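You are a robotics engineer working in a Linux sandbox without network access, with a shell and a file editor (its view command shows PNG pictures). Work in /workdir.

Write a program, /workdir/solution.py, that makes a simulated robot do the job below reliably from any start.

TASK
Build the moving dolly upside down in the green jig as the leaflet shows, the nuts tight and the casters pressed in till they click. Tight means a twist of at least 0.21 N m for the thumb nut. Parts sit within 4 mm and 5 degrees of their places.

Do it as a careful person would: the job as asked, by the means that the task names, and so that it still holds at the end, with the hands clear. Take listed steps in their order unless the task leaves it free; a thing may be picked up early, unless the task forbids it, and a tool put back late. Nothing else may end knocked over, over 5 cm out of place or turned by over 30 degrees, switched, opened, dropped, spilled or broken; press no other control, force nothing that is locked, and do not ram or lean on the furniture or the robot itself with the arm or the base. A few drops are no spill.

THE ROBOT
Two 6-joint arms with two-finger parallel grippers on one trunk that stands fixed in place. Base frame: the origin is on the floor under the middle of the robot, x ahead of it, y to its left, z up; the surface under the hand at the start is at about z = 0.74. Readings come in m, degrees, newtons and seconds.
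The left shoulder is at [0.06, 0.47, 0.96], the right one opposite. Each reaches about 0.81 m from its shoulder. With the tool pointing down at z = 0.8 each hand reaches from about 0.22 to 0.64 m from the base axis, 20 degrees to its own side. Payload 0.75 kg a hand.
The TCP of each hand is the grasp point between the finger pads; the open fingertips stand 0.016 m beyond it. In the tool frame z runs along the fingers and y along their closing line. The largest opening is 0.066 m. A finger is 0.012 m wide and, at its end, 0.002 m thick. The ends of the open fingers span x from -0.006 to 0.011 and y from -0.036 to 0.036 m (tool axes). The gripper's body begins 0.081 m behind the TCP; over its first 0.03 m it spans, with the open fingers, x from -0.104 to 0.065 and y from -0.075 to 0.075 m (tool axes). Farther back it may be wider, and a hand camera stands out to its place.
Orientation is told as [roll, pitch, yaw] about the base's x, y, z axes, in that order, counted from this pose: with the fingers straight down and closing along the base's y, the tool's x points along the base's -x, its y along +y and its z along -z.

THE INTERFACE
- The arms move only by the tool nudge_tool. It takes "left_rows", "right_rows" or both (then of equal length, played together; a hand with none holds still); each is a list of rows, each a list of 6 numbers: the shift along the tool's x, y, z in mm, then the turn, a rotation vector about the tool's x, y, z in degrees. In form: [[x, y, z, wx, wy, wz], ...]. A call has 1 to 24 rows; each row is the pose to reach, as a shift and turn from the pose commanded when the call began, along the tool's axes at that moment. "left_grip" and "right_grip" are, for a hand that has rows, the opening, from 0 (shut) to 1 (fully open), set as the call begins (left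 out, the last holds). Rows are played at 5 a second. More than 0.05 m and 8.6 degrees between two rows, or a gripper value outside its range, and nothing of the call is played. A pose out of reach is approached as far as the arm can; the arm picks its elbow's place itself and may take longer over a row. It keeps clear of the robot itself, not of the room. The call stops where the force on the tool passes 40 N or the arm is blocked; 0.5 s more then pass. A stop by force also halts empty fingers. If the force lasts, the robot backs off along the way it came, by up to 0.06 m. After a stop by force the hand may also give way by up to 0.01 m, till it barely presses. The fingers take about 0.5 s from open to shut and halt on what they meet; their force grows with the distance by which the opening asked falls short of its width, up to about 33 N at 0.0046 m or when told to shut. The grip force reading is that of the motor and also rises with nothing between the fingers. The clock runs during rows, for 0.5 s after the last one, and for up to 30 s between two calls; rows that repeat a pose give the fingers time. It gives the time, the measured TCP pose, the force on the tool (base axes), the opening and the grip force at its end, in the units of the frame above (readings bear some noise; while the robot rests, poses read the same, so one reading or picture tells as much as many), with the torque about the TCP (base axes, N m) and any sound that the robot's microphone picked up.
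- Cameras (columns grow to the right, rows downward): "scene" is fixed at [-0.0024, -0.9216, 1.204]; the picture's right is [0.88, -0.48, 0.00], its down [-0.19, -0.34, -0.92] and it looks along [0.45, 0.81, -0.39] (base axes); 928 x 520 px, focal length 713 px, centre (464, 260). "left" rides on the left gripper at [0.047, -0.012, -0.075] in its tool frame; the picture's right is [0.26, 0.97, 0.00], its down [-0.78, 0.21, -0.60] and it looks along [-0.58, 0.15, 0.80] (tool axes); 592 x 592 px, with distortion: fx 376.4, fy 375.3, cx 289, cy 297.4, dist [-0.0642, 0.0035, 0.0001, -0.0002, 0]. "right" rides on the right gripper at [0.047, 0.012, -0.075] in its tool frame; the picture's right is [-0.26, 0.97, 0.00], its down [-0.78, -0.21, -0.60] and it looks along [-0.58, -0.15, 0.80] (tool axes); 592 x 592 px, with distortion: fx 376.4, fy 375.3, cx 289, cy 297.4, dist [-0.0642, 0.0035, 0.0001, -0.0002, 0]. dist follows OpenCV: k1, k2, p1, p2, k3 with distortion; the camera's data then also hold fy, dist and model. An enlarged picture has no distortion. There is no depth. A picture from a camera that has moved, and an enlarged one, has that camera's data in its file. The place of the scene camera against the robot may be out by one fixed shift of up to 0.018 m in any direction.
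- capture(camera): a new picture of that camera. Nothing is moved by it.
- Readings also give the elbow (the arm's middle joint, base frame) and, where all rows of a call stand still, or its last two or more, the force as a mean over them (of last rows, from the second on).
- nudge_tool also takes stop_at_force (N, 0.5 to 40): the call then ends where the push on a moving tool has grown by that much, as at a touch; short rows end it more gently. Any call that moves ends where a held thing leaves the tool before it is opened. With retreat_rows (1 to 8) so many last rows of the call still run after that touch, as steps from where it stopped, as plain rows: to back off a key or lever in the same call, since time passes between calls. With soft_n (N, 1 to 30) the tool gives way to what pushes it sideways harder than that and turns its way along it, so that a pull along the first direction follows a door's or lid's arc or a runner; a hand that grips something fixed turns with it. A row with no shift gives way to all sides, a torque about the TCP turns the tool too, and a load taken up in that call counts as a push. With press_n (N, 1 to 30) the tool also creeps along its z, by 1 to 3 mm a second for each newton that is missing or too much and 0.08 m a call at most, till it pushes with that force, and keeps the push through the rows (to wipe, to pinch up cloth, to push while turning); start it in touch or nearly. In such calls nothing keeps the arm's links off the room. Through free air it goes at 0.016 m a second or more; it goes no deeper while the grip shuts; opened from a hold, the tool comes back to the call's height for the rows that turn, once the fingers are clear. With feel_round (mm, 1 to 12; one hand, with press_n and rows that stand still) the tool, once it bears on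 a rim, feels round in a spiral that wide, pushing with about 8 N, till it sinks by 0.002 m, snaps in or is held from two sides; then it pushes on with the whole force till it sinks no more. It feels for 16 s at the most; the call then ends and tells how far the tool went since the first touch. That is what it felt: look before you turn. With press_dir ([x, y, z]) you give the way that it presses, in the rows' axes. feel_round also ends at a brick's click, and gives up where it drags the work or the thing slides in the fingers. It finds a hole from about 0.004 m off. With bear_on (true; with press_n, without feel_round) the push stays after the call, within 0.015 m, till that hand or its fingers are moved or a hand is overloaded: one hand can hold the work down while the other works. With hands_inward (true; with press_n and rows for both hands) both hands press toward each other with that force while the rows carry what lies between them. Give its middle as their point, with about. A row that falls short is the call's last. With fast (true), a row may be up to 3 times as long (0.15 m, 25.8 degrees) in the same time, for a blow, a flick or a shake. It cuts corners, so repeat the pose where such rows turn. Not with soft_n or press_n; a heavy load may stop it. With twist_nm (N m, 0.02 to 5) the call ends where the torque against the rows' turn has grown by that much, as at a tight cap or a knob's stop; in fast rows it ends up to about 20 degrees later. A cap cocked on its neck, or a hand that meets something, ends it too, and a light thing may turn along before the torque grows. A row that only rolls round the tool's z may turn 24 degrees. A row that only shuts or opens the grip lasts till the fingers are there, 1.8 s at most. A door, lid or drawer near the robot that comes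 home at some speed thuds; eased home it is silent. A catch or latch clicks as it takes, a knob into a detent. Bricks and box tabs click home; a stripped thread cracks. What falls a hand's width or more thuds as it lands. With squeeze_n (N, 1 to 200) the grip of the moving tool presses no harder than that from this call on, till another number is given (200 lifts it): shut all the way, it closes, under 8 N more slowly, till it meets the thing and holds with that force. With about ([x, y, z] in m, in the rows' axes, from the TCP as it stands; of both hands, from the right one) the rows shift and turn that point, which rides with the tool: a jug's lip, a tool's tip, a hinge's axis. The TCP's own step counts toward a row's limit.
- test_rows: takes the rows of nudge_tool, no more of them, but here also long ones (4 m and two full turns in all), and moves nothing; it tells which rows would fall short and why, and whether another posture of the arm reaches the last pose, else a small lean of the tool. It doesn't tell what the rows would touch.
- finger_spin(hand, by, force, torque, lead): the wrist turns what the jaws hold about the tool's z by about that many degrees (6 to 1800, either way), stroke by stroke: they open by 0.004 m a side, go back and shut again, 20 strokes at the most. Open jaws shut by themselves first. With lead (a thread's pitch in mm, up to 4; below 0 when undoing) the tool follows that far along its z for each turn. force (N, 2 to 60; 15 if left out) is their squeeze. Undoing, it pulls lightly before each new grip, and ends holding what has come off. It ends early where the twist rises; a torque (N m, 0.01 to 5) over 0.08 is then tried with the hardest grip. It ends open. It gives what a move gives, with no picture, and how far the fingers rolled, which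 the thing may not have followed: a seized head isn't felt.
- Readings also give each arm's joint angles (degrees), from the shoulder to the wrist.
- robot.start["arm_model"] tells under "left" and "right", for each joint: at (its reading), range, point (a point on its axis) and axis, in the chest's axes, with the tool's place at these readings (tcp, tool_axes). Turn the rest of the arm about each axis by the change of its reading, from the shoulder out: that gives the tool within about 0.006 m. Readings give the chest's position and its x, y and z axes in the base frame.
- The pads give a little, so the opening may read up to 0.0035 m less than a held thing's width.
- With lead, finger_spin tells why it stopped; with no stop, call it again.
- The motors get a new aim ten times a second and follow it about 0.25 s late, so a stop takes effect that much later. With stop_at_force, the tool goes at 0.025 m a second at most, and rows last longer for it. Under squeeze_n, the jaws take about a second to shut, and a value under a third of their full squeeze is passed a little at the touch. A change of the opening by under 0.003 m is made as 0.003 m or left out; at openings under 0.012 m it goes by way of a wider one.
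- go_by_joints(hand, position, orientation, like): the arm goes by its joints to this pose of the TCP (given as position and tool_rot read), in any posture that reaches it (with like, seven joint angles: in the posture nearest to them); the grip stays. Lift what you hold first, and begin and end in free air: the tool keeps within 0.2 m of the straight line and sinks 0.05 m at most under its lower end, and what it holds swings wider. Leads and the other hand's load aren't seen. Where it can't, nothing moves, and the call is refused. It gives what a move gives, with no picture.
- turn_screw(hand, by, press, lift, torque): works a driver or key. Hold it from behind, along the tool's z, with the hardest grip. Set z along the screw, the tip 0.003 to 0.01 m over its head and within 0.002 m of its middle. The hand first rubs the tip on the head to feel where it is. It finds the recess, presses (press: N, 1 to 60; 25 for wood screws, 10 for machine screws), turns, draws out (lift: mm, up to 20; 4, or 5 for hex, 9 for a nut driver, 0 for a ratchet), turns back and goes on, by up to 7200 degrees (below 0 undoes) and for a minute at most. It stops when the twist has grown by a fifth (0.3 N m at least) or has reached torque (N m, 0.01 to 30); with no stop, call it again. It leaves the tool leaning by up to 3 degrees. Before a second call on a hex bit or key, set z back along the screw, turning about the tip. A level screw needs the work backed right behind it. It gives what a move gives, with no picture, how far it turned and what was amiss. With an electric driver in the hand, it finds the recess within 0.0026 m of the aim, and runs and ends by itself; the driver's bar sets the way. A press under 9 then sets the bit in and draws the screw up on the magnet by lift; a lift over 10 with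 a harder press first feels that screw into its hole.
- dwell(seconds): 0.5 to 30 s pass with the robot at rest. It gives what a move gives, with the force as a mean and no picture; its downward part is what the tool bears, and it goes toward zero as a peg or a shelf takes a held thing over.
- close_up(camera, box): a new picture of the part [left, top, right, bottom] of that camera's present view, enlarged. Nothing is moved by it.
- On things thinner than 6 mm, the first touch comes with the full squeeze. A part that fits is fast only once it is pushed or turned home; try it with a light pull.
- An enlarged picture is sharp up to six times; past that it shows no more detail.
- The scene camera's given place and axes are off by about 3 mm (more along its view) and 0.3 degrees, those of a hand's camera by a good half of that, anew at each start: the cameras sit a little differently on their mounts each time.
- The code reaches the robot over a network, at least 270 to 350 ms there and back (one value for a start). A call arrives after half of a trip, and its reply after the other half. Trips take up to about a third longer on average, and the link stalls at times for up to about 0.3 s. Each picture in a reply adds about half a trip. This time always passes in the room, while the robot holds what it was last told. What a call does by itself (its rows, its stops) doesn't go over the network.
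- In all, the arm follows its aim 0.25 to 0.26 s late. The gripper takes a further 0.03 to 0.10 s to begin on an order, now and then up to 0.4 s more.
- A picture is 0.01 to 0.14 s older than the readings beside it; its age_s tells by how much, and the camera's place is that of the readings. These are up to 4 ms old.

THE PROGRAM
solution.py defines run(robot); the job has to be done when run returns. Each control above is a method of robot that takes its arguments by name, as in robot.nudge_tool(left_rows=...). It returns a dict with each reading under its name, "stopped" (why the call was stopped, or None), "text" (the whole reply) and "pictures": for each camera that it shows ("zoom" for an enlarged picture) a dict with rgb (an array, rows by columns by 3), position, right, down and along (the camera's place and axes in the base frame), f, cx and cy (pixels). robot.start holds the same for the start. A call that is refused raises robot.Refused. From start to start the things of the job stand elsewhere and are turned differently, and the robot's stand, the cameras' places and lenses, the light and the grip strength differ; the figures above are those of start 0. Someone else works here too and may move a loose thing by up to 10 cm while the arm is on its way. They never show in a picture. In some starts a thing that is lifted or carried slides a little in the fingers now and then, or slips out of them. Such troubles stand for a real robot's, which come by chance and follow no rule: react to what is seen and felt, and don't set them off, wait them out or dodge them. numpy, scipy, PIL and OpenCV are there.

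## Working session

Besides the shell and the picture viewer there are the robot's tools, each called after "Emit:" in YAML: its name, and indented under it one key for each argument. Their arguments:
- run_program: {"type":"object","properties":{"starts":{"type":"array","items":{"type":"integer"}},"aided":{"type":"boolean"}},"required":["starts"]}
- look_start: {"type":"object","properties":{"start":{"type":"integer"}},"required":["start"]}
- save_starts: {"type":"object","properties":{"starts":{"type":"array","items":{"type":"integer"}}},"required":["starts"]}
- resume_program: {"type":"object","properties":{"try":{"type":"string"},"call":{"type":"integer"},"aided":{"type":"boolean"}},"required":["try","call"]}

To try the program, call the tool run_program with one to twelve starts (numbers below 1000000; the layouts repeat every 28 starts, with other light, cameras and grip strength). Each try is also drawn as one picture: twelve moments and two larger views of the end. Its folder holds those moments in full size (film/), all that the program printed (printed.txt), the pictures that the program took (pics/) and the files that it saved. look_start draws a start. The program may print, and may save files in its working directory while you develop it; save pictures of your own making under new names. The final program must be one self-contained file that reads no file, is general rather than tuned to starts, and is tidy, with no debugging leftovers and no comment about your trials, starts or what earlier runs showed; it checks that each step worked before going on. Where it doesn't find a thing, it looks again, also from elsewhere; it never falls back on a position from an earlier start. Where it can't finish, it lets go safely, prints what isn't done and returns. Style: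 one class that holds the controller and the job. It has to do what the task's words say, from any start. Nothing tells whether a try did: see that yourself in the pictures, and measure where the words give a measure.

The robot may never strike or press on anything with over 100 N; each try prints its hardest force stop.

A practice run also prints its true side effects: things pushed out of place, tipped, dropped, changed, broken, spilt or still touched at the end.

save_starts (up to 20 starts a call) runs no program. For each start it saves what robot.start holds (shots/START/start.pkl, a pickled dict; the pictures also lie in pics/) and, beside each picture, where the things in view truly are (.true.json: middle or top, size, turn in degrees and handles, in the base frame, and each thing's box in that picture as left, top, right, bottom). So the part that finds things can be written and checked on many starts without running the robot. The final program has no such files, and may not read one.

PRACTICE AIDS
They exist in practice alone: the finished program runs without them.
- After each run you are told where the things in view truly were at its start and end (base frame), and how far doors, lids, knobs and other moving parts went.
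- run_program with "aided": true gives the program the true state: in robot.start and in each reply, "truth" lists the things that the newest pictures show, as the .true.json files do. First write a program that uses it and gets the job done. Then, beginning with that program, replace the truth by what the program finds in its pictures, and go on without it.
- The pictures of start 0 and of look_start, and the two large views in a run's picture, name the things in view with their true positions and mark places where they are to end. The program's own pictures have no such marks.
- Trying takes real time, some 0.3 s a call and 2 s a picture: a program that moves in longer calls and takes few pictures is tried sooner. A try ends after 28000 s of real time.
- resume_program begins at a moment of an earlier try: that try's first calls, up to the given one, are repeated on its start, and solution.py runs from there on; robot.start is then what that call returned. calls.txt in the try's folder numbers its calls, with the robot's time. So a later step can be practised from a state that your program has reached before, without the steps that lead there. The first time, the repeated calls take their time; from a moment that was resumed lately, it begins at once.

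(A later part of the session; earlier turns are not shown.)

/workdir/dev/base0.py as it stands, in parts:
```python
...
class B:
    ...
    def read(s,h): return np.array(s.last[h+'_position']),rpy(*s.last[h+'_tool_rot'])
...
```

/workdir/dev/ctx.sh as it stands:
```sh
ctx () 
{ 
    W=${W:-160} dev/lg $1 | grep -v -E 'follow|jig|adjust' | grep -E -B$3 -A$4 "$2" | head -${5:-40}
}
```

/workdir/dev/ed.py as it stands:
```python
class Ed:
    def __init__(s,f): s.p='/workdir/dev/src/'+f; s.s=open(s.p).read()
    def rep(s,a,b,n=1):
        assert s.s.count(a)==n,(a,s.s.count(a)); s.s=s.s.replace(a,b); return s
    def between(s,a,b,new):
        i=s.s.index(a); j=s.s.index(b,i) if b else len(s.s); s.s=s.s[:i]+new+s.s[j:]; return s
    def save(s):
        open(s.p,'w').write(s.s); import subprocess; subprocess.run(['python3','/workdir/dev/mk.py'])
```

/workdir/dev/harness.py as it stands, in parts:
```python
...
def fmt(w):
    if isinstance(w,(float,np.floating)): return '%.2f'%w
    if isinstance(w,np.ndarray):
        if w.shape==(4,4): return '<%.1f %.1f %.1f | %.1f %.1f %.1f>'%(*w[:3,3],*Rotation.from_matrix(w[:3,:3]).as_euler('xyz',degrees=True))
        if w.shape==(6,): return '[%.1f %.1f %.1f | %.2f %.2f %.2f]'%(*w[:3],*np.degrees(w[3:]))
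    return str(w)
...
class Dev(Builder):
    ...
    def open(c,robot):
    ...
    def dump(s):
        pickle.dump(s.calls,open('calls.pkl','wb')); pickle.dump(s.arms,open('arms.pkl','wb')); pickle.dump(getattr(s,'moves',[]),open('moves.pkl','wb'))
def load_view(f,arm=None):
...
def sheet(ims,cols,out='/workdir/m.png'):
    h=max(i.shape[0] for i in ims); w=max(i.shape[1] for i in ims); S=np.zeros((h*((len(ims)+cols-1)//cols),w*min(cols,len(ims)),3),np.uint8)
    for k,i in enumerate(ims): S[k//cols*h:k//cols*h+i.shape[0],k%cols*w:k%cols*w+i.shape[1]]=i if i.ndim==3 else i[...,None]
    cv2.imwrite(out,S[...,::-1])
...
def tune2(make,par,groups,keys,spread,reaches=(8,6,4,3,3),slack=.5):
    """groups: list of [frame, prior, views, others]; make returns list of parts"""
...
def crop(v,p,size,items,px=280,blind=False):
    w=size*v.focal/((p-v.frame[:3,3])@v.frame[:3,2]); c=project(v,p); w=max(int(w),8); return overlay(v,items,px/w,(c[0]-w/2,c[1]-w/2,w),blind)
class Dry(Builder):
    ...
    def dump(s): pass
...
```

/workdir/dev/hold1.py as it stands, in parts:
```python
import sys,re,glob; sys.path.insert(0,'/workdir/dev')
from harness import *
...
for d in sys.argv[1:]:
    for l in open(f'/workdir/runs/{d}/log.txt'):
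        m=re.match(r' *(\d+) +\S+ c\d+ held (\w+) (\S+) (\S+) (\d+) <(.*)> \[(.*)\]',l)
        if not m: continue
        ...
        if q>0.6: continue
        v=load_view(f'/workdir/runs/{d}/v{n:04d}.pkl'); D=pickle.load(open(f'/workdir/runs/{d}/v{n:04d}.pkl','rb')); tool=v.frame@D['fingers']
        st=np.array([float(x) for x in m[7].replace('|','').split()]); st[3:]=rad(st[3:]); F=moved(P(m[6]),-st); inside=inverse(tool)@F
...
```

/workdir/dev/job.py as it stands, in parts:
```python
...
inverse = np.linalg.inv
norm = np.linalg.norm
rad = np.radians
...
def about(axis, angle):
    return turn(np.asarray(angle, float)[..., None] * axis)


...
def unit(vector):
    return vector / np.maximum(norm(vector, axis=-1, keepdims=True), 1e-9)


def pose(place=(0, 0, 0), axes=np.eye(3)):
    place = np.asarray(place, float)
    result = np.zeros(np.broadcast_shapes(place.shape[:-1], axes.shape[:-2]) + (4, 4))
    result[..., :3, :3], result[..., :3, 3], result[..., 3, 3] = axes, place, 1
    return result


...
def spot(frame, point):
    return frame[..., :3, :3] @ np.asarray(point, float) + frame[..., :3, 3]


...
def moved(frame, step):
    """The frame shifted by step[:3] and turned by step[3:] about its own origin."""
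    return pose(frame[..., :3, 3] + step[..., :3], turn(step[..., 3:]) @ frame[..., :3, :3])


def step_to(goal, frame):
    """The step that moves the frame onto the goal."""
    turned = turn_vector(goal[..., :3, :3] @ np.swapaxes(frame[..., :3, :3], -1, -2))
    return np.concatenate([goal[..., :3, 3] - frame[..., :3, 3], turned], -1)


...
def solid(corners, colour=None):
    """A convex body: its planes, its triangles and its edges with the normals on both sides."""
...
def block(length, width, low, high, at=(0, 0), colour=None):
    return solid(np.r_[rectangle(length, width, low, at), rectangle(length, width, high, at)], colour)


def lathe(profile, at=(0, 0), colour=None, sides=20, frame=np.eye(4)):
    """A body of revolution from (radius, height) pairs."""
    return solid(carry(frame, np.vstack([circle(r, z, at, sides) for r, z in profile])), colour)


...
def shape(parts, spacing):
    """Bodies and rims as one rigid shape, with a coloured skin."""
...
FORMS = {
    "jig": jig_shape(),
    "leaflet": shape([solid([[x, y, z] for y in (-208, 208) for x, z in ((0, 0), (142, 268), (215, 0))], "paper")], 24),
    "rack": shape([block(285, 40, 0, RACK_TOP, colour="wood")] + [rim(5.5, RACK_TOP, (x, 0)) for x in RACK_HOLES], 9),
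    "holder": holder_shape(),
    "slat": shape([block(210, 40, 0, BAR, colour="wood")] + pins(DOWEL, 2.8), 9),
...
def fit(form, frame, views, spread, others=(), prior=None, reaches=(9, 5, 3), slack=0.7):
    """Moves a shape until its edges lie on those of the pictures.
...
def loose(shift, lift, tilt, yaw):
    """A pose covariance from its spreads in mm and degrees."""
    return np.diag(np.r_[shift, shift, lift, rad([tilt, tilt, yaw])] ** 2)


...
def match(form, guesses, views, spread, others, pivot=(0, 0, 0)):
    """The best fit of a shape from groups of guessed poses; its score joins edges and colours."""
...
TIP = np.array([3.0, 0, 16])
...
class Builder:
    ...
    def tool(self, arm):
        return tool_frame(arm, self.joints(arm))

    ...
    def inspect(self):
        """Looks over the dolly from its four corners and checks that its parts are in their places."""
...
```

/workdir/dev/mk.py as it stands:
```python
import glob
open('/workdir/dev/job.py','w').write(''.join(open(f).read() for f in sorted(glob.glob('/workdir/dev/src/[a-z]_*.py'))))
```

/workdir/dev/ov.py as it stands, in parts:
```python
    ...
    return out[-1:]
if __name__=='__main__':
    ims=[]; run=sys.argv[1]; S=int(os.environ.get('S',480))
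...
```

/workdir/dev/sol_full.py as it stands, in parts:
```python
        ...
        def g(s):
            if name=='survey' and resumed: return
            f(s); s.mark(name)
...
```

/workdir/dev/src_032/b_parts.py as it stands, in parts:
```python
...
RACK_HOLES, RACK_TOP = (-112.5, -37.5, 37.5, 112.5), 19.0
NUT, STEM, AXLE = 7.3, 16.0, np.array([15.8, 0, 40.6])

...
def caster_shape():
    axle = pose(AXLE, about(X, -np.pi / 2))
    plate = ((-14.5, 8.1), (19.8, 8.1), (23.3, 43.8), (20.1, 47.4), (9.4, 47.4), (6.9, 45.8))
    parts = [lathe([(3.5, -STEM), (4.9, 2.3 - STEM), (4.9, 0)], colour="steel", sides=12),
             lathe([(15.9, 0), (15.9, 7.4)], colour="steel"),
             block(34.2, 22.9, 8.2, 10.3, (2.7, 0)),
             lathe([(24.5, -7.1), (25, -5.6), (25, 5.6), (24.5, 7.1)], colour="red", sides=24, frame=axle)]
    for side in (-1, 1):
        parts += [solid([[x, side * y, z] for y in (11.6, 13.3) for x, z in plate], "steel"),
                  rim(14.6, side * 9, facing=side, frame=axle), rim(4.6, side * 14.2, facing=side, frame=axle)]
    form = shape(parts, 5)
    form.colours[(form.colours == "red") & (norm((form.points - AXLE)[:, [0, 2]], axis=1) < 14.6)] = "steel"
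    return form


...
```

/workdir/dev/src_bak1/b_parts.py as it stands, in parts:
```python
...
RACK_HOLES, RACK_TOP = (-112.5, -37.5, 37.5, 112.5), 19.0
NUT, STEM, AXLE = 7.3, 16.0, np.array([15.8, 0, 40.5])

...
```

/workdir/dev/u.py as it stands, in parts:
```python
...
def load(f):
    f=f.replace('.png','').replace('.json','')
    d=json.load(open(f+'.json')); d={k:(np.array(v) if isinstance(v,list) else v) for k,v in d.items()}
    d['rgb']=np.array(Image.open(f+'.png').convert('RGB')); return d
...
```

```bash
cd /workdir; . dev/ctx.sh; for r in 0 2 3 5 8 10 11; do echo == $r; W=130 dev/lg 032_start$r 'fetch caster|over|DONE caster|TROUBLE' | awk '/fetch caster/{p=1} p' | sed -E 's/fetch caster (\w+) <[^|]*\| ([^>]*)> ([0-9.]+) <(.*)>/F \2 w\3 \4/; s/^[0-9]+ [0-9]+s //; s/over \[([^|]*) \|.*/(\1)/; s/TROUBLE.*/!/' | tr '\n' ' ' | sed 's/ F /\nF /g' | cut -c1-400; echo; done
```

```text
== 0
F 180.0 10.0 180.0 w27.00 -107.9 -320.4 26.8 | 0.0 0.0 0.0 (-0.8 0.3 2.6) (-0.5 0.7 4.4) (-0.5 0.6 4.6) (-0.2 -0.5 4.1) (-0.1 -0.3 2.4) (1.2 0.2 0.4) (-0.0 -0.2 2.4) (0.1 -0.2 0.3) (2.1 -0.7 6.5) (0.6 -0.6 3.5) (0.7 -3.1 7.5) (2.0 -0.2 4.7) (-2.1 -0.4 3.6) (2.7 -3.0 7.6) (-0.6 0.6 2.8) (0.2 -0.1 -0.1) (-1.2 -0.4 26.0) (1.3 1.9 16.0) (0.2 0.9 0.6) (-0.7 0.6 28.2) (-0.9 0.4 1.0) (0.0 0.3 8.9) (-1.8 
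F 90.0 90.0 0.0 w50.00 -38.9 -222.4 16.5 | 93.5 0.0 60.0 !
F 172.7 -44.8 -84.8 w35.00 -79.0 142.0 59.0 | 0.0 0.0 180.0 (0.1 -0.1 2.3)
F 180.0 20.0 180.0 w27.00 78.1 143.0 51.0 | 0.0 0.0 -90.0 (-0.7 1.5 10.6) (0.1 0.3 3.4) DONE caster
F 0.0 72.0 -123.0 w9.20 -137.8 -224.7 16.5 | 93.5 0.0 75.0
F -172.7 44.8 95.2 w35.00 42.1 -320.3 27.1 | 0.0 0.0 60.0 (1.2 -0.4 6.5) (1.0 -0.5 6.8) (1.5 -0.6 3.9)
F 180.0 -10.0 180.0 w27.00 -79.0 142.0 51.0 | 0.0 0.0 -90.0 (-0.4 -0.4 10.1) (0.3 0.1 3.1) DONE caster
F 180.0 0.0 180.0 w27.00 78.4 -141.0 51.0 | 0.0 0.0 -90.0 (0.1 -0.0 16.5) (1.9 0.8 16.4) (0.5 0.3 16.6) (1.1 2.2 16.8) (-0.2 -0.7 16.5) (1.7 0.3 16.8) (-0.1 2.4 16.6) (-0.8 0.0 16.7) (1.3 0.9 16.7) (0.2 1.4 16.9) (2.5 -0.6 16.7) (2.7 2.7 16.6) (-0.9 -0.8 16.8) (2.6 0.0 16.6) (-0.7 3.4 16.7) (0.8 -2.4 13.3) (1.6 -1.9 3.2) DONE caster
F -171.6 51.7 96.6 w35.00 -78.8 -142.0 59.0 | 0.0 0.0 -105.0 (1.3 -0.7 7.5) (-1.6 0.0 7.8) (0.2 -1.4 7.8) (0.8 0.5 7.7) (-1.6 -0.6 8.1) (2.1 -0.4 2.8)
F 180.0 0.0 180.0 w27.00 -78.8 -142.0 51.0 | 0.0 0.0 -90.0 (0.7 0.2 15.3) (0.7 0.2 15.6) (-0.1 -0.3 15.6) (1.0 0.6 15.4) (-1.3 -0.3 15.3) (0.6 -1.2 15.1) (-0.5 2.1 15.8) (-1.0 -1.5 15.5) (2.7 1.5 16.0) (-1.2 1.7 15.5) (0.8 -2.7 13.8) (0.4 2.2 15.7) (-2.0 -0.5 15.6) (3.0 -0.9 15.4) (-1.1 2.1 15.6) (0.5 -2.8 11.6) (0.7 -2.8 1.8) DONE caster 

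== 2
F -90.0 84.8 -180.0 w35.00 -65.2 -205.7 16.5 | 93.5 0.0 60.0
F 173.4 -37.8 -85.9 w35.00 -78.2 142.1 59.0 | 0.0 0.0 -165.0 (0.2 -0.5 2.3)
F 180.0 30.0 180.0 w27.00 77.3 141.9 51.0 | 0.0 0.0 -90.0 (0.3 0.1 15.7) (0.4 -0.2 16.0) (1.5 -0.8 16.9) (0.6 -0.1 15.7) (-1.9 0.7 9.0) (-0.6 -0.2 3.0) DONE caster
F 172.7 -44.8 -84.8 w35.00 116.9 -319.8 27.2 | 0.0 0.0 75.0 (0.5 -0.2 3.0)
F 180.0 -20.0 180.0 w27.00 -78.2 142.1 51.0 | 0.0 0.0 -90.0 (-0.5 -1.1 9.2) (0.4 0.0 3.0) DONE caster
F 90.0 -24.0 0.0 w50.00 96.7 -199.2 16.5 | 93.5 0.0 -30.0 !
F -90.0 84.8 -180.0 w35.00 -64.0 -234.2 16.5 | 93.5 0.0 75.0
F -172.7 44.8 95.2 w35.00 -77.8 -141.9 59.0 | 0.0 0.0 -120.0 (0.7 -0.2 3.3)
F 180.0 -10.0 180.0 w27.00 79.1 -142.1 51.0 | 0.0 0.0 -90.0 (0.1 -0.7 11.6) (0.6 -0.3 2.7) DONE caster
F 19.4 -74.1 71.3 w35.00 166.2 -365.5 16.5 | 93.5 0.0 -15.0
F -172.7 44.8 95.2 w35.00 -77.8 -141.9 59.0 | 0.0 0.0 -120.0 (1.1 0.2 3.5)
F 180.0 0.0 180.0 w27.00 -77.8 -141.9 51.0 | 0.0 0.0 -90.0 (-0.1 0.2 15.7) (1.5 0.1 15.4) (0.1 -1.8 12.0) (0.6 -1.8 2.3) DONE caster 

== 3
F -160.6 74.1 108.7 w35.00 -24.1 -200.8 16.5 | 93.5 0.0 60.0
F 172.7 -44.8 -84.8 w35.00 -79.2 141.6 59.0 | 0.0 0.0 180.0 (0.9 -0.6 2.6)
F 180.0 20.0 180.0 w27.00 78.4 143.6 51.0 | 0.0 0.0 -90.0 (-1.3 -1.5 9.5) (-1.6 -1.6 3.2) DONE caster
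F -171.6 51.7 96.6 w35.00 -78.6 -142.4 59.0 | 0.0 0.0 -105.0 (1.2 0.2 3.4)
F 180.0 -20.0 180.0 w27.00 -79.2 141.6 51.0 | 0.0 0.0 -90.0 (0.4 2.0 18.0) (1.0 0.2 16.3) (1.5 0.6 16.7) (1.3 1.1 16.6) (-0.6 -1.6 10.5) (0.1 -0.4 3.2) DONE caster
F -0.0 72.0 -72.0 w9.20 181.7 -337.7 16.5 | 93.5 0.0 -30.0
F 172.7 -44.8 -84.8 w35.00 -78.6 -142.4 59.0 | 0.0 0.0 -120.0 (-0.2 0.3 5.0)
F 180.0 0.0 180.0 w27.00 77.6 -140.4 51.0 | 0.0 0.0 -90.0 (-0.1 0.1 16.5) (1.2 -0.5 16.6) (1.4 -0.2 16.5) (1.7 0.7 16.5) (0.7 -0.3 16.3) (2.0 -0.8 16.5) (-0.1 1.1 16.5) (1.7 -0.6 16.4) (1.5 0.4 16.6) (-0.8 1.0 16.4) (2.5 -1.7 16.5) (0.6 2.4 16.7) (0.3 -0.9 16.4) (2.2 -0.8 16.3) (0.7 1.7 16.4) (1.4 -3.8 12.6) (1.4 -4.0 2.5) DONE caster
F 0.0 -50.0 72.0 w9.20 11.6 -219.9 16.5 | 93.5 0.0 -120.0
F -171.6 51.7 96.6 w35.00 -78.6 -142.4 59.0 | 0.0 0.0 -120.0 (1.1 -0.1 8.0) (-0.5 0.3 8.4) ! ! !
F -90.0 -90.0 0.0 w50.00 84.8 -215.3 16.5 | -93.5 0.0 -150.0 ! ! ! 

== 5
F 0.0 85.0 -44.0 w9.20 -5.5 -211.0 16.5 | 93.5 0.0 75.0
F -90.0 84.8 -180.0 w35.00 -38.9 -222.4 16.5 | 93.5 0.0 60.0
F 172.7 -44.8 -84.8 w35.00 -78.3 141.0 59.0 | 0.0 0.0 180.0 (-0.4 -0.4 2.9)
F 180.0 20.0 180.0 w27.00 77.7 143.7 51.0 | 0.0 0.0 -90.0 (1.2 -0.9 17.2) (1.0 0.0 17.3) (1.7 -1.4 17.5) (3.0 0.1 17.3) (-1.7 -1.0 10.9) (-1.6 -1.4 3.0) DONE caster
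F 0.0 50.0 -108.0 w9.20 -114.6 243.4 16.5 | 93.5 0.0 165.0
F -172.7 44.8 95.2 w35.00 -78.3 141.0 59.0 | 0.0 0.0 75.0 (-0.5 -0.1 1.8)
F 180.0 0.0 180.0 w27.00 -78.3 141.0 51.0 | 0.0 0.0 -90.0 (0.0 -0.5 16.2) (-0.3 -2.2 12.5) (0.4 -2.0 2.3) DONE caster
F 180.0 -87.0 -123.0 w9.20 171.8 -248.3 16.5 | 93.5 0.0 -105.0
F 172.7 -44.8 -84.8 w35.00 -77.9 -143.0 59.0 | 0.0 0.0 -120.0 (0.1 0.8 3.3)
F 180.0 0.0 180.0 w27.00 77.8 -140.3 51.0 | 0.0 0.0 -90.0 (1.3 -0.6 16.7) (0.8 0.4 16.7) (1.4 -0.5 16.7) (2.5 1.0 16.6) (0.5 1.0 16.7) (2.9 -0.8 16.8) (0.7 1.0 16.7) (-0.3 -1.2 17.0) (3.5 0.8 16.9) (0.2 1.0 16.9) (2.9 -0.6 16.7) (2.1 2.2 16.9) (-0.7 -1.1 16.8) (3.7 0.2 16.5) (1.3 2.6 16.8) (1.2 -3.1 12.8) (2.1 -3.0 3.2) DONE caster
F 180.0 -87.0 -72.0 w9.20 16.7 -205.8 16.5 | 93.5 0.0 -15.0 !
F -171.6 51.7 96.6 w35.00 -77.9 -143.0 59.0 | 0.0 0.0 -105.0 (1.0 0.8 3.7)
F 180.0 0.0 180.0 w27.00 -77.9 -143.0 51.0 | 0.0 0.0 -90.0 (0.4 -0.9 11.3) (0.0 -0.9 2.6) DONE caster 

== 8
F 180.0 20.0 180.0 w27.00 -107.8 -320.1 27.1 | 0.0 0.0 0.0 (-1.4 0.0 0.0) ! (-1.3 -0.4 4.8) (0.7 -0.0 2.2) (1.5 0.8 0.6) ! ! (-0.1 0.5 1.9) (0.1 0.6 0.5) (1.2 -0.6 3.6) (3.5 -0.9 3.7) (0.8 -2.3 7.5) (1.1 1.3 7.3) (-1.9 0.3 2.5) (-0.4 -0.7 0.1) (1.3 0.5 31.4) (-0.5 0.9 31.1) (-0.3 -0.4 28.1) (1.0 0.9 0.6) (0.0 -1.4 30.3) (0.2 0.8 28.7) (0.7 -0.3 1.1) (-0.1 0.5 6.8) (0.1 0.2 1.6) (0.2 0.8 3.8) (0.7 
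F 0.0 -72.0 108.0 w9.20 44.9 304.2 16.5 | 93.5 0.0 -30.0
F 171.6 -51.7 -83.4 w35.00 79.7 143.6 59.0 | 0.0 0.0 0.0 (-0.2 0.5 2.9)
F 180.0 30.0 180.0 w27.00 79.7 143.6 51.0 | 0.0 0.0 -90.0 (1.3 -1.4 17.3) (0.8 0.2 17.3) (2.2 -1.8 17.1) (3.6 -0.7 17.2) (-0.5 0.4 17.2) (3.5 -2.7 17.0) (-0.5 0.4 17.3) (0.2 -2.0 17.3) (1.7 -0.3 17.2) (-4.2 -0.8 9.4) (-2.7 -1.6 2.5) ! DONE caster
F 180.0 -20.0 180.0 w27.00 -79.1 141.2 51.0 | 0.0 0.0 -90.0 (-0.1 -0.6 11.2) (0.7 0.3 3.7) DONE caster
F 169.7 -59.6 -81.1 w35.00 -76.5 -142.8 59.0 | 0.0 0.0 -120.0 (0.5 0.7 3.9)
F 180.0 0.0 180.0 w27.00 78.0 -140.4 51.0 | 0.0 0.0 -90.0 (-0.0 0.7 16.9) (1.8 1.0 16.9) (0.6 -0.2 16.9) (1.5 0.9 16.9) (0.3 1.3 16.8) (1.4 -0.9 17.0) (0.6 2.2 16.9) (-1.3 -1.2 16.9) (2.7 1.3 16.9) (-0.4 1.4 17.0) (1.8 -1.2 16.6) (1.6 2.6 17.0) (-0.4 -0.6 16.9) (2.8 0.4 16.9) (-0.5 2.1 17.0) (1.5 -1.7 16.8) ! (1.0 -0.2 8.2) (2.4 -0.1 8.4) (0.9 -1.9 7.9) (1.6 2.2 8.4) (0.0 -0.2 8.3) (2.1 -0.0 8.2) 
F 180.0 0.0 180.0 w27.00 78.0 -140.4 51.0 | 0.0 0.0 -90.0 (-0.0 0.5 17.0) (0.5 0.4 16.7) (1.1 0.2 16.9) (2.1 1.8 16.9) (-0.4 0.8 17.0) (2.7 -0.3 16.9) (-0.3 1.7 16.9) (0.6 -0.5 16.9) (2.2 0.9 16.9) (-1.3 1.4 16.8) (2.2 -1.4 16.8) (2.2 3.0 17.2) (-1.7 -0.8 17.0) (2.9 -0.5 16.9) (-0.4 2.7 17.1) (0.2 -2.1 16.7) ! (0.9 1.2 8.7) (0.6 0.6 8.7) (1.1 -0.2 8.5) (1.6 1.6 8.7) (-0.5 1.2 8.6) (2.7 -0.1 8.4) (
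F 180.0 0.0 180.0 w27.00 78.0 -140.4 51.0 | 0.0 0.0 -90.0 (0.4 -0.2 16.8) (1.4 0.9 17.0) (0.4 -0.7 16.8) (0.6 1.3 16.7) (-0.4 -0.1 16.8) (2.5 -0.7 16.9) (1.0 2.7 17.0) (1.2 -0.8 16.8) (1.6 0.9 17.0) (-0.7 0.7 16.7) (1.9 -1.2 16.8) (1.2 2.2 16.8) (-1.3 -1.3 16.9) (2.9 -0.3 16.9) (-0.2 2.1 17.1) (1.2 -1.6 16.7) ! (1.3 0.0 8.5) (-0.2 0.6 8.5) (1.3 -0.8 8.6) (1.6 1.9 8.6) (0.9 0.4 8.7) (1.3 -0.1 8.5) 

== 10

== 11
F 180.0 10.0 180.0 w27.00 -107.8 -320.2 27.1 | 0.0 0.0 0.0 (2.9 0.2 6.7) (2.7 0.0 6.3) (5.5 -0.1 4.5) (0.6 1.9 10.3) (0.5 2.6 10.4) (0.7 0.5 9.9) (2.2 2.7 10.4) (-1.7 -0.8 4.7) (-0.3 -0.4 1.0) (-0.9 -0.3 4.1) (-0.7 -0.5 -0.5) (-0.6 -0.1 3.7) (0.2 0.3 -0.8) (0.8 0.2 4.6) (0.4 -0.4 -1.4) ! ! ! ! ! ! ! ! ! ! 
```

```bash
cd /workdir/dev; cat > hold2.py <<'EOF'
import sys,re,glob; sys.path.insert(0,'/workdir/dev')
from harness import *
def P(s):
    v=[float(x) for x in s.replace('|','').split()]; return pose(v[:3],Rotation.from_euler('xyz',v[3:],degrees=True).as_matrix())
ims=[]
for d,N in (('032_start3',802),('032_start0',851)):
    for l in open(f'/workdir/runs/{d}/log.txt'):
        m=re.match(r' *(\d+) +\S+ c\d+ held (\w+) (\S+) (\S+) (\d+) <(.*)> \[(.*)\]',l)
        if not m or int(m[1])!=N: continue
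        n,kind,q=int(m[1]),m[2],float(m[4])
        v=load_view(f'/workdir/runs/{d}/v{n:04d}.pkl'); D=pickle.load(open(f'/workdir/runs/{d}/v{n:04d}.pkl','rb')); tool=v.frame@D['fingers']
        F=P(m[6]); inside=inverse(tool)@F; form=FORMS[kind]; piv=TIP-4*Z
        b=fit(form,tool@pose(piv,about(Y,rad(15)))@pose(-piv)@inside,[v],loose(2,2,3,3),reaches=(14,9,5,3),slack=0)
        print(fmt(F),q,fmt(b.frame),b.quality)
        c=spot(F,[5,0,22])
        ims+=[crop(v,c,95,it,480) for it in ([],[(form,F)],[(form,b.frame)])]
sheet(ims,3)
EOF
python3 hold2.py
```

```text
<79.0 -140.1 67.9 | 0.0 0.3 -90.2> 0.51 <79.1 -138.0 68.6 | 0.1 3.8 -90.3> 0.5797464252315947
<-77.9 -145.0 82.6 | -0.4 -2.8 -104.0> 0.5 <-77.2 -143.2 83.0 | -0.2 0.5 -104.3> 0.5380533895780791
```

View /workdir/m.png

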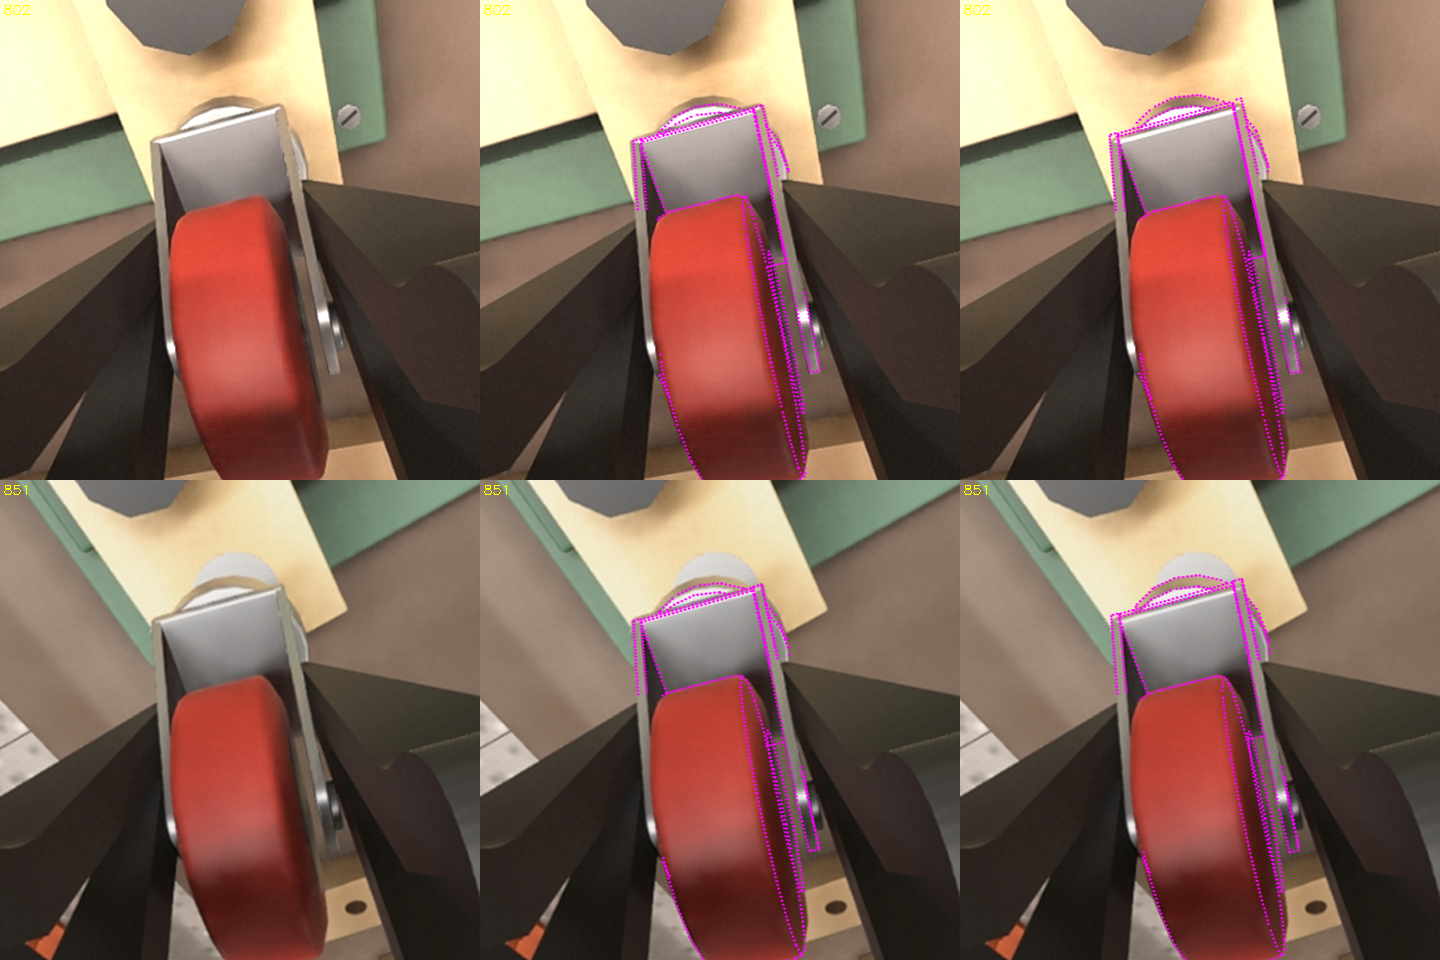

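```bash
cd /workdir/dev; cat > hold3.py <<'EOF'
import sys,re,glob; sys.path.insert(0,'/workdir/dev')
from harness import *
def P(s):
    v=[float(x) for x in s.replace('|','').split()]; return pose(v[:3],Rotation.from_euler('xyz',v[3:],degrees=True).as_matrix())
def caster_views(runs):
    out=[]
    for d in runs:
        last=None
        for l in open(f'/workdir/runs/{d}/log.txt'):
            m=re.match(r' *(\d+) +\S+ c\d+ (held|refit) caster (?:(\S+) )?(0\.\d+) (\d+) <(.*)> \[(.*)\]',l)
            if not m or float(m[4])<.42: continue
            n=int(m[1]); f=f'/workdir/runs/{d}/v{n:04d}.pkl'
            if not os.path.exists(f): continue
            D=pickle.load(open(f,'rb')); F=P(m[6]); eye=spot(inverse(F),D['frame'][:3,3])
            if norm(eye)>190 or last is not None and norm(eye-last)<8: continue
            last=eye; out.append(SimpleNamespace(f=f,F=F,eye=eye,how=m[2],q=float(m[4]),w=m[3]))
    return out
if __name__=='__main__':
    L=caster_views([f'032_start{k}' for k in (0,1,2,3,5,8,11)]); print(len(L))
    pick=[0]; E=unit(np.array([c.eye-[5,0,15] for c in L]))
    while len(pick)<6: pick.append(int(np.min(norm(E[:,None]-E[pick],axis=2),1).argmax()))
    ims=[]
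    for k in pick:
        c=L[k]; v=load_view(c.f); print(c.f[-24:],c.how,c.w,c.q,c.eye.round())
        ims.append(crop(v,spot(c.F,[3,0,14]),75,[(FORMS['caster'],c.F)],480))
    sheet(ims,3)
EOF
python3 hold3.py
```

```text
144
uns/032_start0/v0067.pkl refit None 0.59 [-60.  14. 175.]
uns/032_start5/v0695.pkl held 8.80 0.65 [  21.   29. -102.]
uns/032_start5/v0756.pkl refit None 0.64 [ 69. 124.  43.]
uns/032_start5/v0608.pkl refit None 0.62 [-82. 104. -64.]
uns/032_start8/v0692.pkl held 33.70 0.58 [26. 51. 93.]
uns/032_start3/v0854.pkl refit None 0.62 [ 22. 115. -54.]
```

View /workdir/m.png

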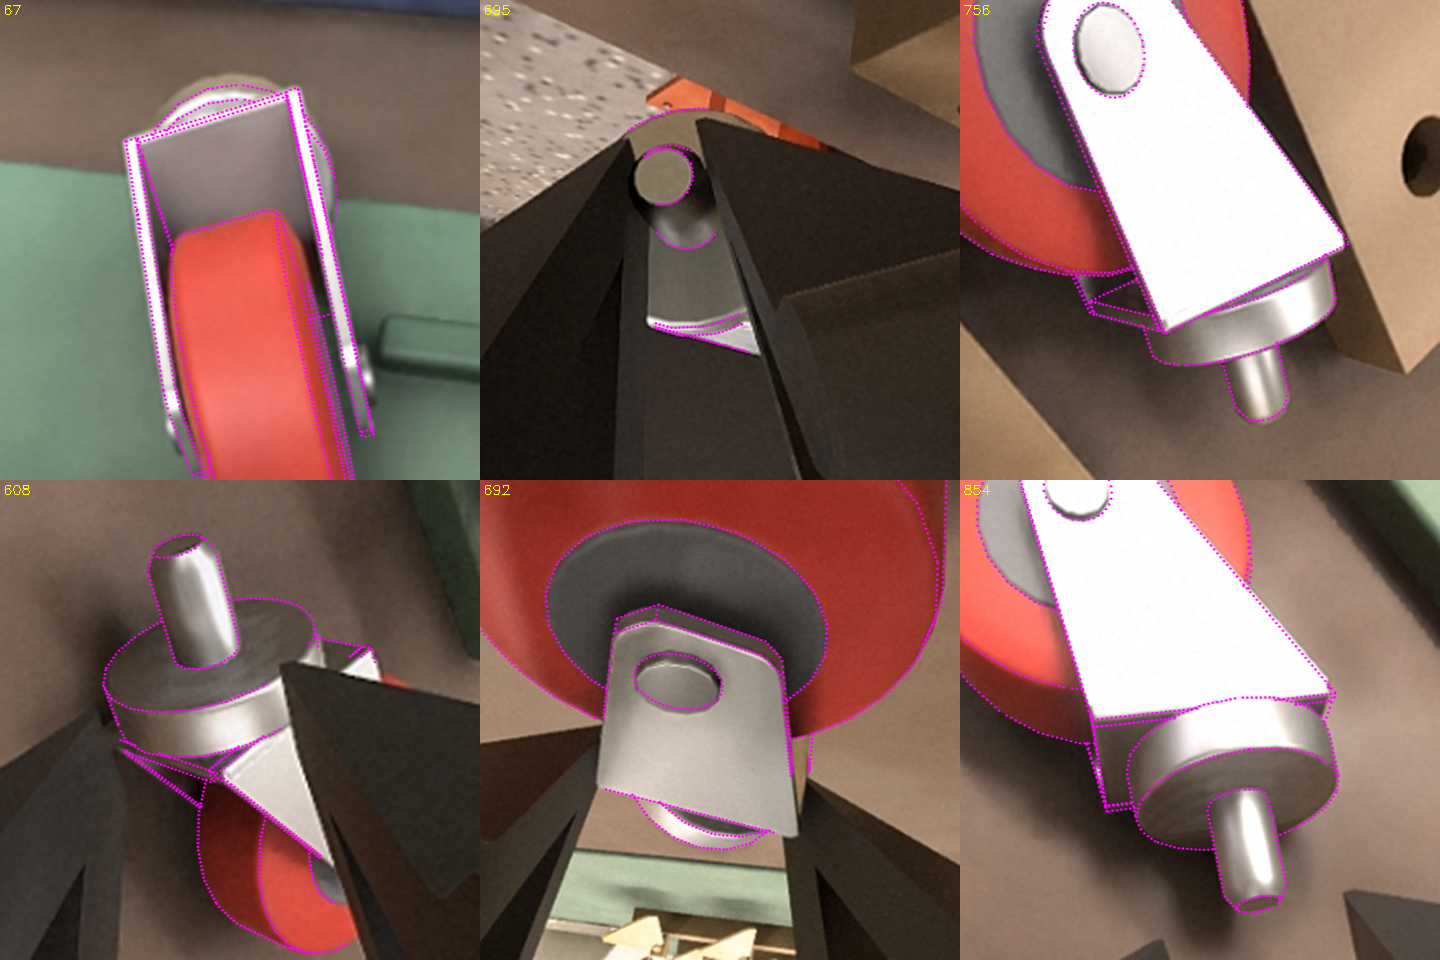

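```bash
cd /workdir/dev; cat > cast2.py <<'EOF'
from hold3 import *
L=caster_views([f'032_start{k}' for k in (0,1,2,3,5,8,11)])
pick=[0]; E=unit(np.array([c.eye-[5,0,15] for c in L]))
while len(pick)<70: pick.append(int(np.min(norm(E[:,None]-E[pick],axis=2),1).argmax()))
L=[L[k] for k in pick]
def make(R=15.9,H=7.4,f0=-13.6,z0=8.1,f1=-13.9,z1=9.6,b0=19.8,b1=23.3,zb=43.8,c1=20.1,zt=47.4,c2=9.4,c3=6.9,zc=45.8,yi=11.6,yo=13.3,tf=-13.4,tb=19.8,t0=8.2,t1=10.3,ax=15.8,az=40.6,wr=25,wr2=24.5,ww=7.1,ww2=5.6,hr=14.6,hy=9,rr=4.6,ry=14.2):
    axle=pose([ax,0,az],about(X,-np.pi/2))
    plate=((f0,z0),(f1,z1),(b0,z0),(b1,zb),(c1,zt),(c2,zt),(c3,zc))
    parts=[lathe([(3.5,-STEM),(4.9,2.3-STEM),(4.9,0)],colour='steel',sides=12),lathe([(R,0),(R,H)],colour='steel'),
        block(tb-tf,22.9,t0,t1,((tb+tf)/2,0)),lathe([(wr2,-ww),(wr,-ww2),(wr,ww2),(wr2,ww)],colour='red',sides=24,frame=axle)]
    for s in (-1,1): parts+=[solid([[x,s*y,z] for y in (yi,yo) for x,z in plate],'steel'),rim(hr,s*hy,facing=s,frame=axle),rim(rr,s*ry,facing=s,frame=axle)]
    return parts
import inspect
par={k:p.default for k,p in inspect.signature(make).parameters.items()}
form=shape(make(),5); G=[]; piv=np.array([10,0,35.])
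for c in L:
    v=load_view(c.f)
    b=max((fit(form,c.F@pose(piv,about(Y,rad(a)))@pose(-piv),[v],loose(2,2,3,3),reaches=(9,5,3),slack=0) for a in (0,-4,4)),key=lambda b:b.quality)
    G.append([b.frame,b.frame,[v],()])
print('before',np.mean([c.q for c in L]))
par=tune2(make,par,G,list(par),loose(2,2,3,3),reaches=(7,6,5,4,4,3,3),slack=0.01)
pickle.dump((par,[(c.f,g[0]) for c,g in zip(L,G)]),open('/tmp/cast2.pkl','wb'))
EOF
time python3 cast2.py
```

```text
before 0.6057142857142855
{'R': 15.7, 'H': 7.3, 'f0': -13.38, 'z0': 8.09, 'f1': -13.8, 'z1': 9.78, 'b0': 19.6, 'b1': 23.27, 'zb': 43.71, 'c1': 20.3, 'zt': 47.37, 'c2': 9.42, 'c3': 6.89, 'zc': 45.84, 'yi': 11.55, 'yo': 13.37, 'tf': -13.7, 'tb': 19.61, 't0': 8.49, 't1': 10.65, 'ax': 15.8, 'az': 40.5, 'wr': 24.95, 'wr2': 24.6, 'ww': 7.09, 'ww2': 5.65, 'hr': 14.61, 'hy': 9.07, 'rr': 4.36, 'ry': 14.87} q [0.63 0.65 0.63 0.62 0.62 0.64 0.56 0.67 0.6  0.53 0.59 0.66 0.69 0.58 0.6  0.67 0.51 0.71 0.66 0.6  0.56 0.61 0.67 0.69 0.68 0.56 0.57 0.68 0.51 0.58 0.66 0.5  0.71 0.66 0.75 0.6  0.61 0.61 0.59
 0.48 0.6  0.56 0.6  0.56 0.66 0.72 0.69 0.67 0.57 0.58 0.63 0.66 0.65 0.63 0.64 0.58 0.58 0.63 0.63 0.6  0.55 0.6  0.59 0.61 0.69 0.67 0.74 0.53 0.6  0.58]
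real	0m27.303s
user	0m25.824s
sys	0m1.463s
```

```bash
cd /workdir/dev; cat > /tmp/e3.py <<'EOF'
from ed import Ed
e=Ed('b_parts.py')
e.rep('((-14.5, 8.1), (19.8, 8.1), (23.3, 43.8), (20.1, 47.4), (9.4, 47.4), (6.9, 45.8))','((-13.4, 8.1), (-13.8, 9.8), (19.6, 8.1), (23.3, 43.7), (20.3, 47.4), (9.4, 47.4), (6.9, 45.8))')
e.rep('lathe([(15.9, 0), (15.9, 7.4)]','lathe([(15.8, 0), (15.8, 7.3)]')
e.rep('block(34.2, 22.9, 8.2, 10.3, (2.7, 0))','block(33.3, 22.9, 8.4, 10.6, (2.95, 0))')
e.rep('for y in (11.6, 13.3)','for y in (11.55, 13.35)').rep('rim(4.6, side * 14.2','rim(4.4, side * 14.8').rep('0, 40.6])','0, 40.5])')
e.save()
EOF
PYTHONPATH=. python3 /tmp/e3.py; cat > hold4.py <<'EOF'
from hold3 import *
piv=TIP-4*Z
for d in [f'032_start{k}' for k in (0,2,3,5,8)]:
    L=open(f'/workdir/runs/{d}/log.txt').read().split('\n')
    for a,b in zip(L,L[1:]):
        m=re.match(r' *(\d+) +\S+ c\d+ held caster (\S+) (\S+) (\d+) <(.*)> \[(.*)\]',a); o=re.match(r'.* over \[(.*)\]',b)
        if not(m and o) or float(m[2])>30: continue
        st=np.array([float(x) for x in o[1].replace('|','').split()]); st[3:]=rad(st[3:])
        if st[2]>4: continue
        n=int(m[1]); F=P(m[5]); goal=moved(F,-st); v=load_view(f'/workdir/runs/{d}/v{n:04d}.pkl'); D=pickle.load(open(f'/workdir/runs/{d}/v{n:04d}.pkl','rb')); tool=v.frame@D['fingers']; inside=inverse(tool)@F
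        R=[fit(FORMS['caster'],tool@pose(piv,about(Y,rad(x)))@pose(-piv)@inside,[v],loose(2,2,3,3),reaches=(14,9,5,3),slack=0) for x in (0,-6,6,-15,15)]
        print(d[4:],n,'lean %.0f'%np.degrees(np.arcsin(inside[2,0])),m[3],st[:2],'|',*['%.2f(%.1f %.1f %.0f)'%(r.quality,*step_to(r.frame,goal)[:2],np.degrees(step_to(r.frame,goal)[3])) for r in R])
EOF
python3 hold4.py
```

```text
start0 80 lean 12 0.55 [-0.8  0.3] | 0.57(-1.4 0.2 0) 0.57(-1.3 0.2 0) 0.57(-1.6 0.2 0) 0.54(0.3 0.6 1) 0.57(-1.9 0.1 -0)
start0 643 lean 22 0.54 [0.1 0.3] | 0.50(0.1 0.4 -0) 0.53(0.1 0.2 -1) 0.51(0.0 0.5 0) 0.49(0.2 -2.6 -6) 0.50(-0.1 0.9 1)
start0 710 lean -9 0.55 [0.3 0.1] | 0.58(0.4 0.3 0) 0.57(0.4 0.2 -0) 0.57(0.4 0.4 0) 0.54(0.3 -0.5 -4) 0.57(0.4 0.6 1)
start0 794 lean -2 0.52 [ 1.6 -1.9] | 0.55(1.7 -0.7 2) 0.55(1.7 -0.8 1) 0.53(1.8 -0.2 3) 0.51(1.5 -2.2 -4) 0.56(1.9 0.7 4)
start0 919 lean -1 0.52 [ 0.7 -2.8] | 0.55(0.9 -1.4 2) 0.55(0.8 -1.6 1) 0.55(1.0 -0.3 4) 0.49(0.7 -3.0 -5) 0.58(1.0 -0.0 4)
start2 687 lean 31 0.49 [-0.6 -0.2] | 0.48(-0.6 -0.0 -1) 0.48(-0.6 -0.2 -1) 0.48(-0.7 0.3 0) 0.47(-0.5 -0.7 -2) 0.47(-0.9 0.7 1)
start2 730 lean -20 0.57 [0.4 0. ] | 0.58(0.4 -0.0 -0) 0.58(0.4 -0.1 -0) 0.57(0.4 0.2 0) 0.42(0.1 -1.5 -8) 0.58(0.5 0.8 1)
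start2 806 lean -11 0.51 [ 0.6 -0.3] | 0.57(0.8 0.2 0) 0.56(0.7 0.1 0) 0.57(0.8 0.3 1) 0.45(0.7 -1.7 -7) 0.56(0.8 0.3 1)
start2 876 lean -0 0.48 [ 0.6 -1.8] | 0.51(0.7 -0.5 2) 0.51(0.7 -0.7 2) 0.52(0.7 -0.4 2) 0.46(0.6 -1.7 -3) 0.54(0.9 1.1 5)
start3 647 lean 22 0.55 [-1.6 -1.6] | 0.54(-1.6 -1.4 0) 0.53(-1.6 -1.6 -0) 0.54(-1.6 -1.2 1) 0.48(-1.5 -6.0 -9) 0.51(-1.7 -0.8 2)
start3 713 lean -21 0.58 [ 0.1 -0.4] | 0.57(0.1 -0.1 0) 0.56(-0.0 -0.9 -3) 0.58(0.1 0.2 1) 0.49(-0.1 -7.7 -14) 0.58(0.1 0.3 1)
start3 832 lean -1 0.54 [ 1.4 -4. ] | 0.58(1.4 -2.8 1) 0.58(1.4 -2.9 1) 0.58(1.4 -2.7 2) 0.55(1.3 -4.1 -4) 0.59(1.5 -1.5 4)
start5 678 lean 22 0.45 [-1.6 -1.4] | 0.44(-1.7 -1.1 0) 0.45(-1.7 -1.3 -1) 0.44(-1.8 -1.0 1) 0.37(-1.7 -6.4 -9) 0.42(-2.0 -0.5 2)
start5 745 lean -1 0.48 [ 0.4 -2. ] | 0.47(0.3 -1.7 -3) 0.48(0.4 -1.9 -3) 0.51(0.1 0.5 3) 0.47(0.4 -2.1 -4) 0.52(0.1 0.6 3)
start5 864 lean -1 0.54 [ 2.1 -3. ] | 0.56(2.1 -1.6 2) 0.56(2.1 -1.7 1) 0.55(2.2 -1.3 2) 0.53(2.0 -3.0 -5) 0.59(2.3 -0.2 4)
start5 919 lean -2 0.54 [ 0.  -0.9] | 0.55(-0.0 0.4 2) 0.54(0.0 0.3 1) 0.54(0.0 0.6 2) 0.51(-0.1 -0.9 -5) 0.56(0.1 1.8 4)
start8 79 lean 23 0.53 [-1.4  0. ] | 0.54(-1.6 -0.3 -2) 0.54(-1.5 -0.1 -2) 0.54(-1.6 -0.5 -3) 0.49(0.4 6.3 8) 0.53(-1.8 -0.9 -4)
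start8 754 lean 30 0.57 [-2.7 -1.6] | 0.56(-2.8 -1.4 0) 0.57(-2.7 -1.6 -0) 0.57(-2.8 -1.2 1) 0.54(-2.7 -2.2 -2) 0.55(-2.8 -0.8 2)
start8 781 lean -19 0.54 [0.7 0.3] | 0.56(0.7 0.1 0) 0.47(0.7 -0.8 -5) 0.56(0.7 0.2 0) 0.41(0.8 -1.5 -9) 0.55(0.8 1.0 1)
start8 1017 lean -1 0.50 [ 1.8 -4.2] | 0.53(1.8 -2.9 2) 0.53(1.8 -3.0 2) 0.56(1.9 -1.7 4) 0.49(1.8 -4.7 -5) 0.56(2.0 -1.5 4)
start8 1170 lean -2 0.50 [ 0.4 -4.8] | 0.52(0.4 -3.9 1) 0.51(0.4 -4.1 1) 0.51(0.5 -3.7 2) 0.49(0.4 -5.0 -3) 0.52(0.7 -2.2 4)
```

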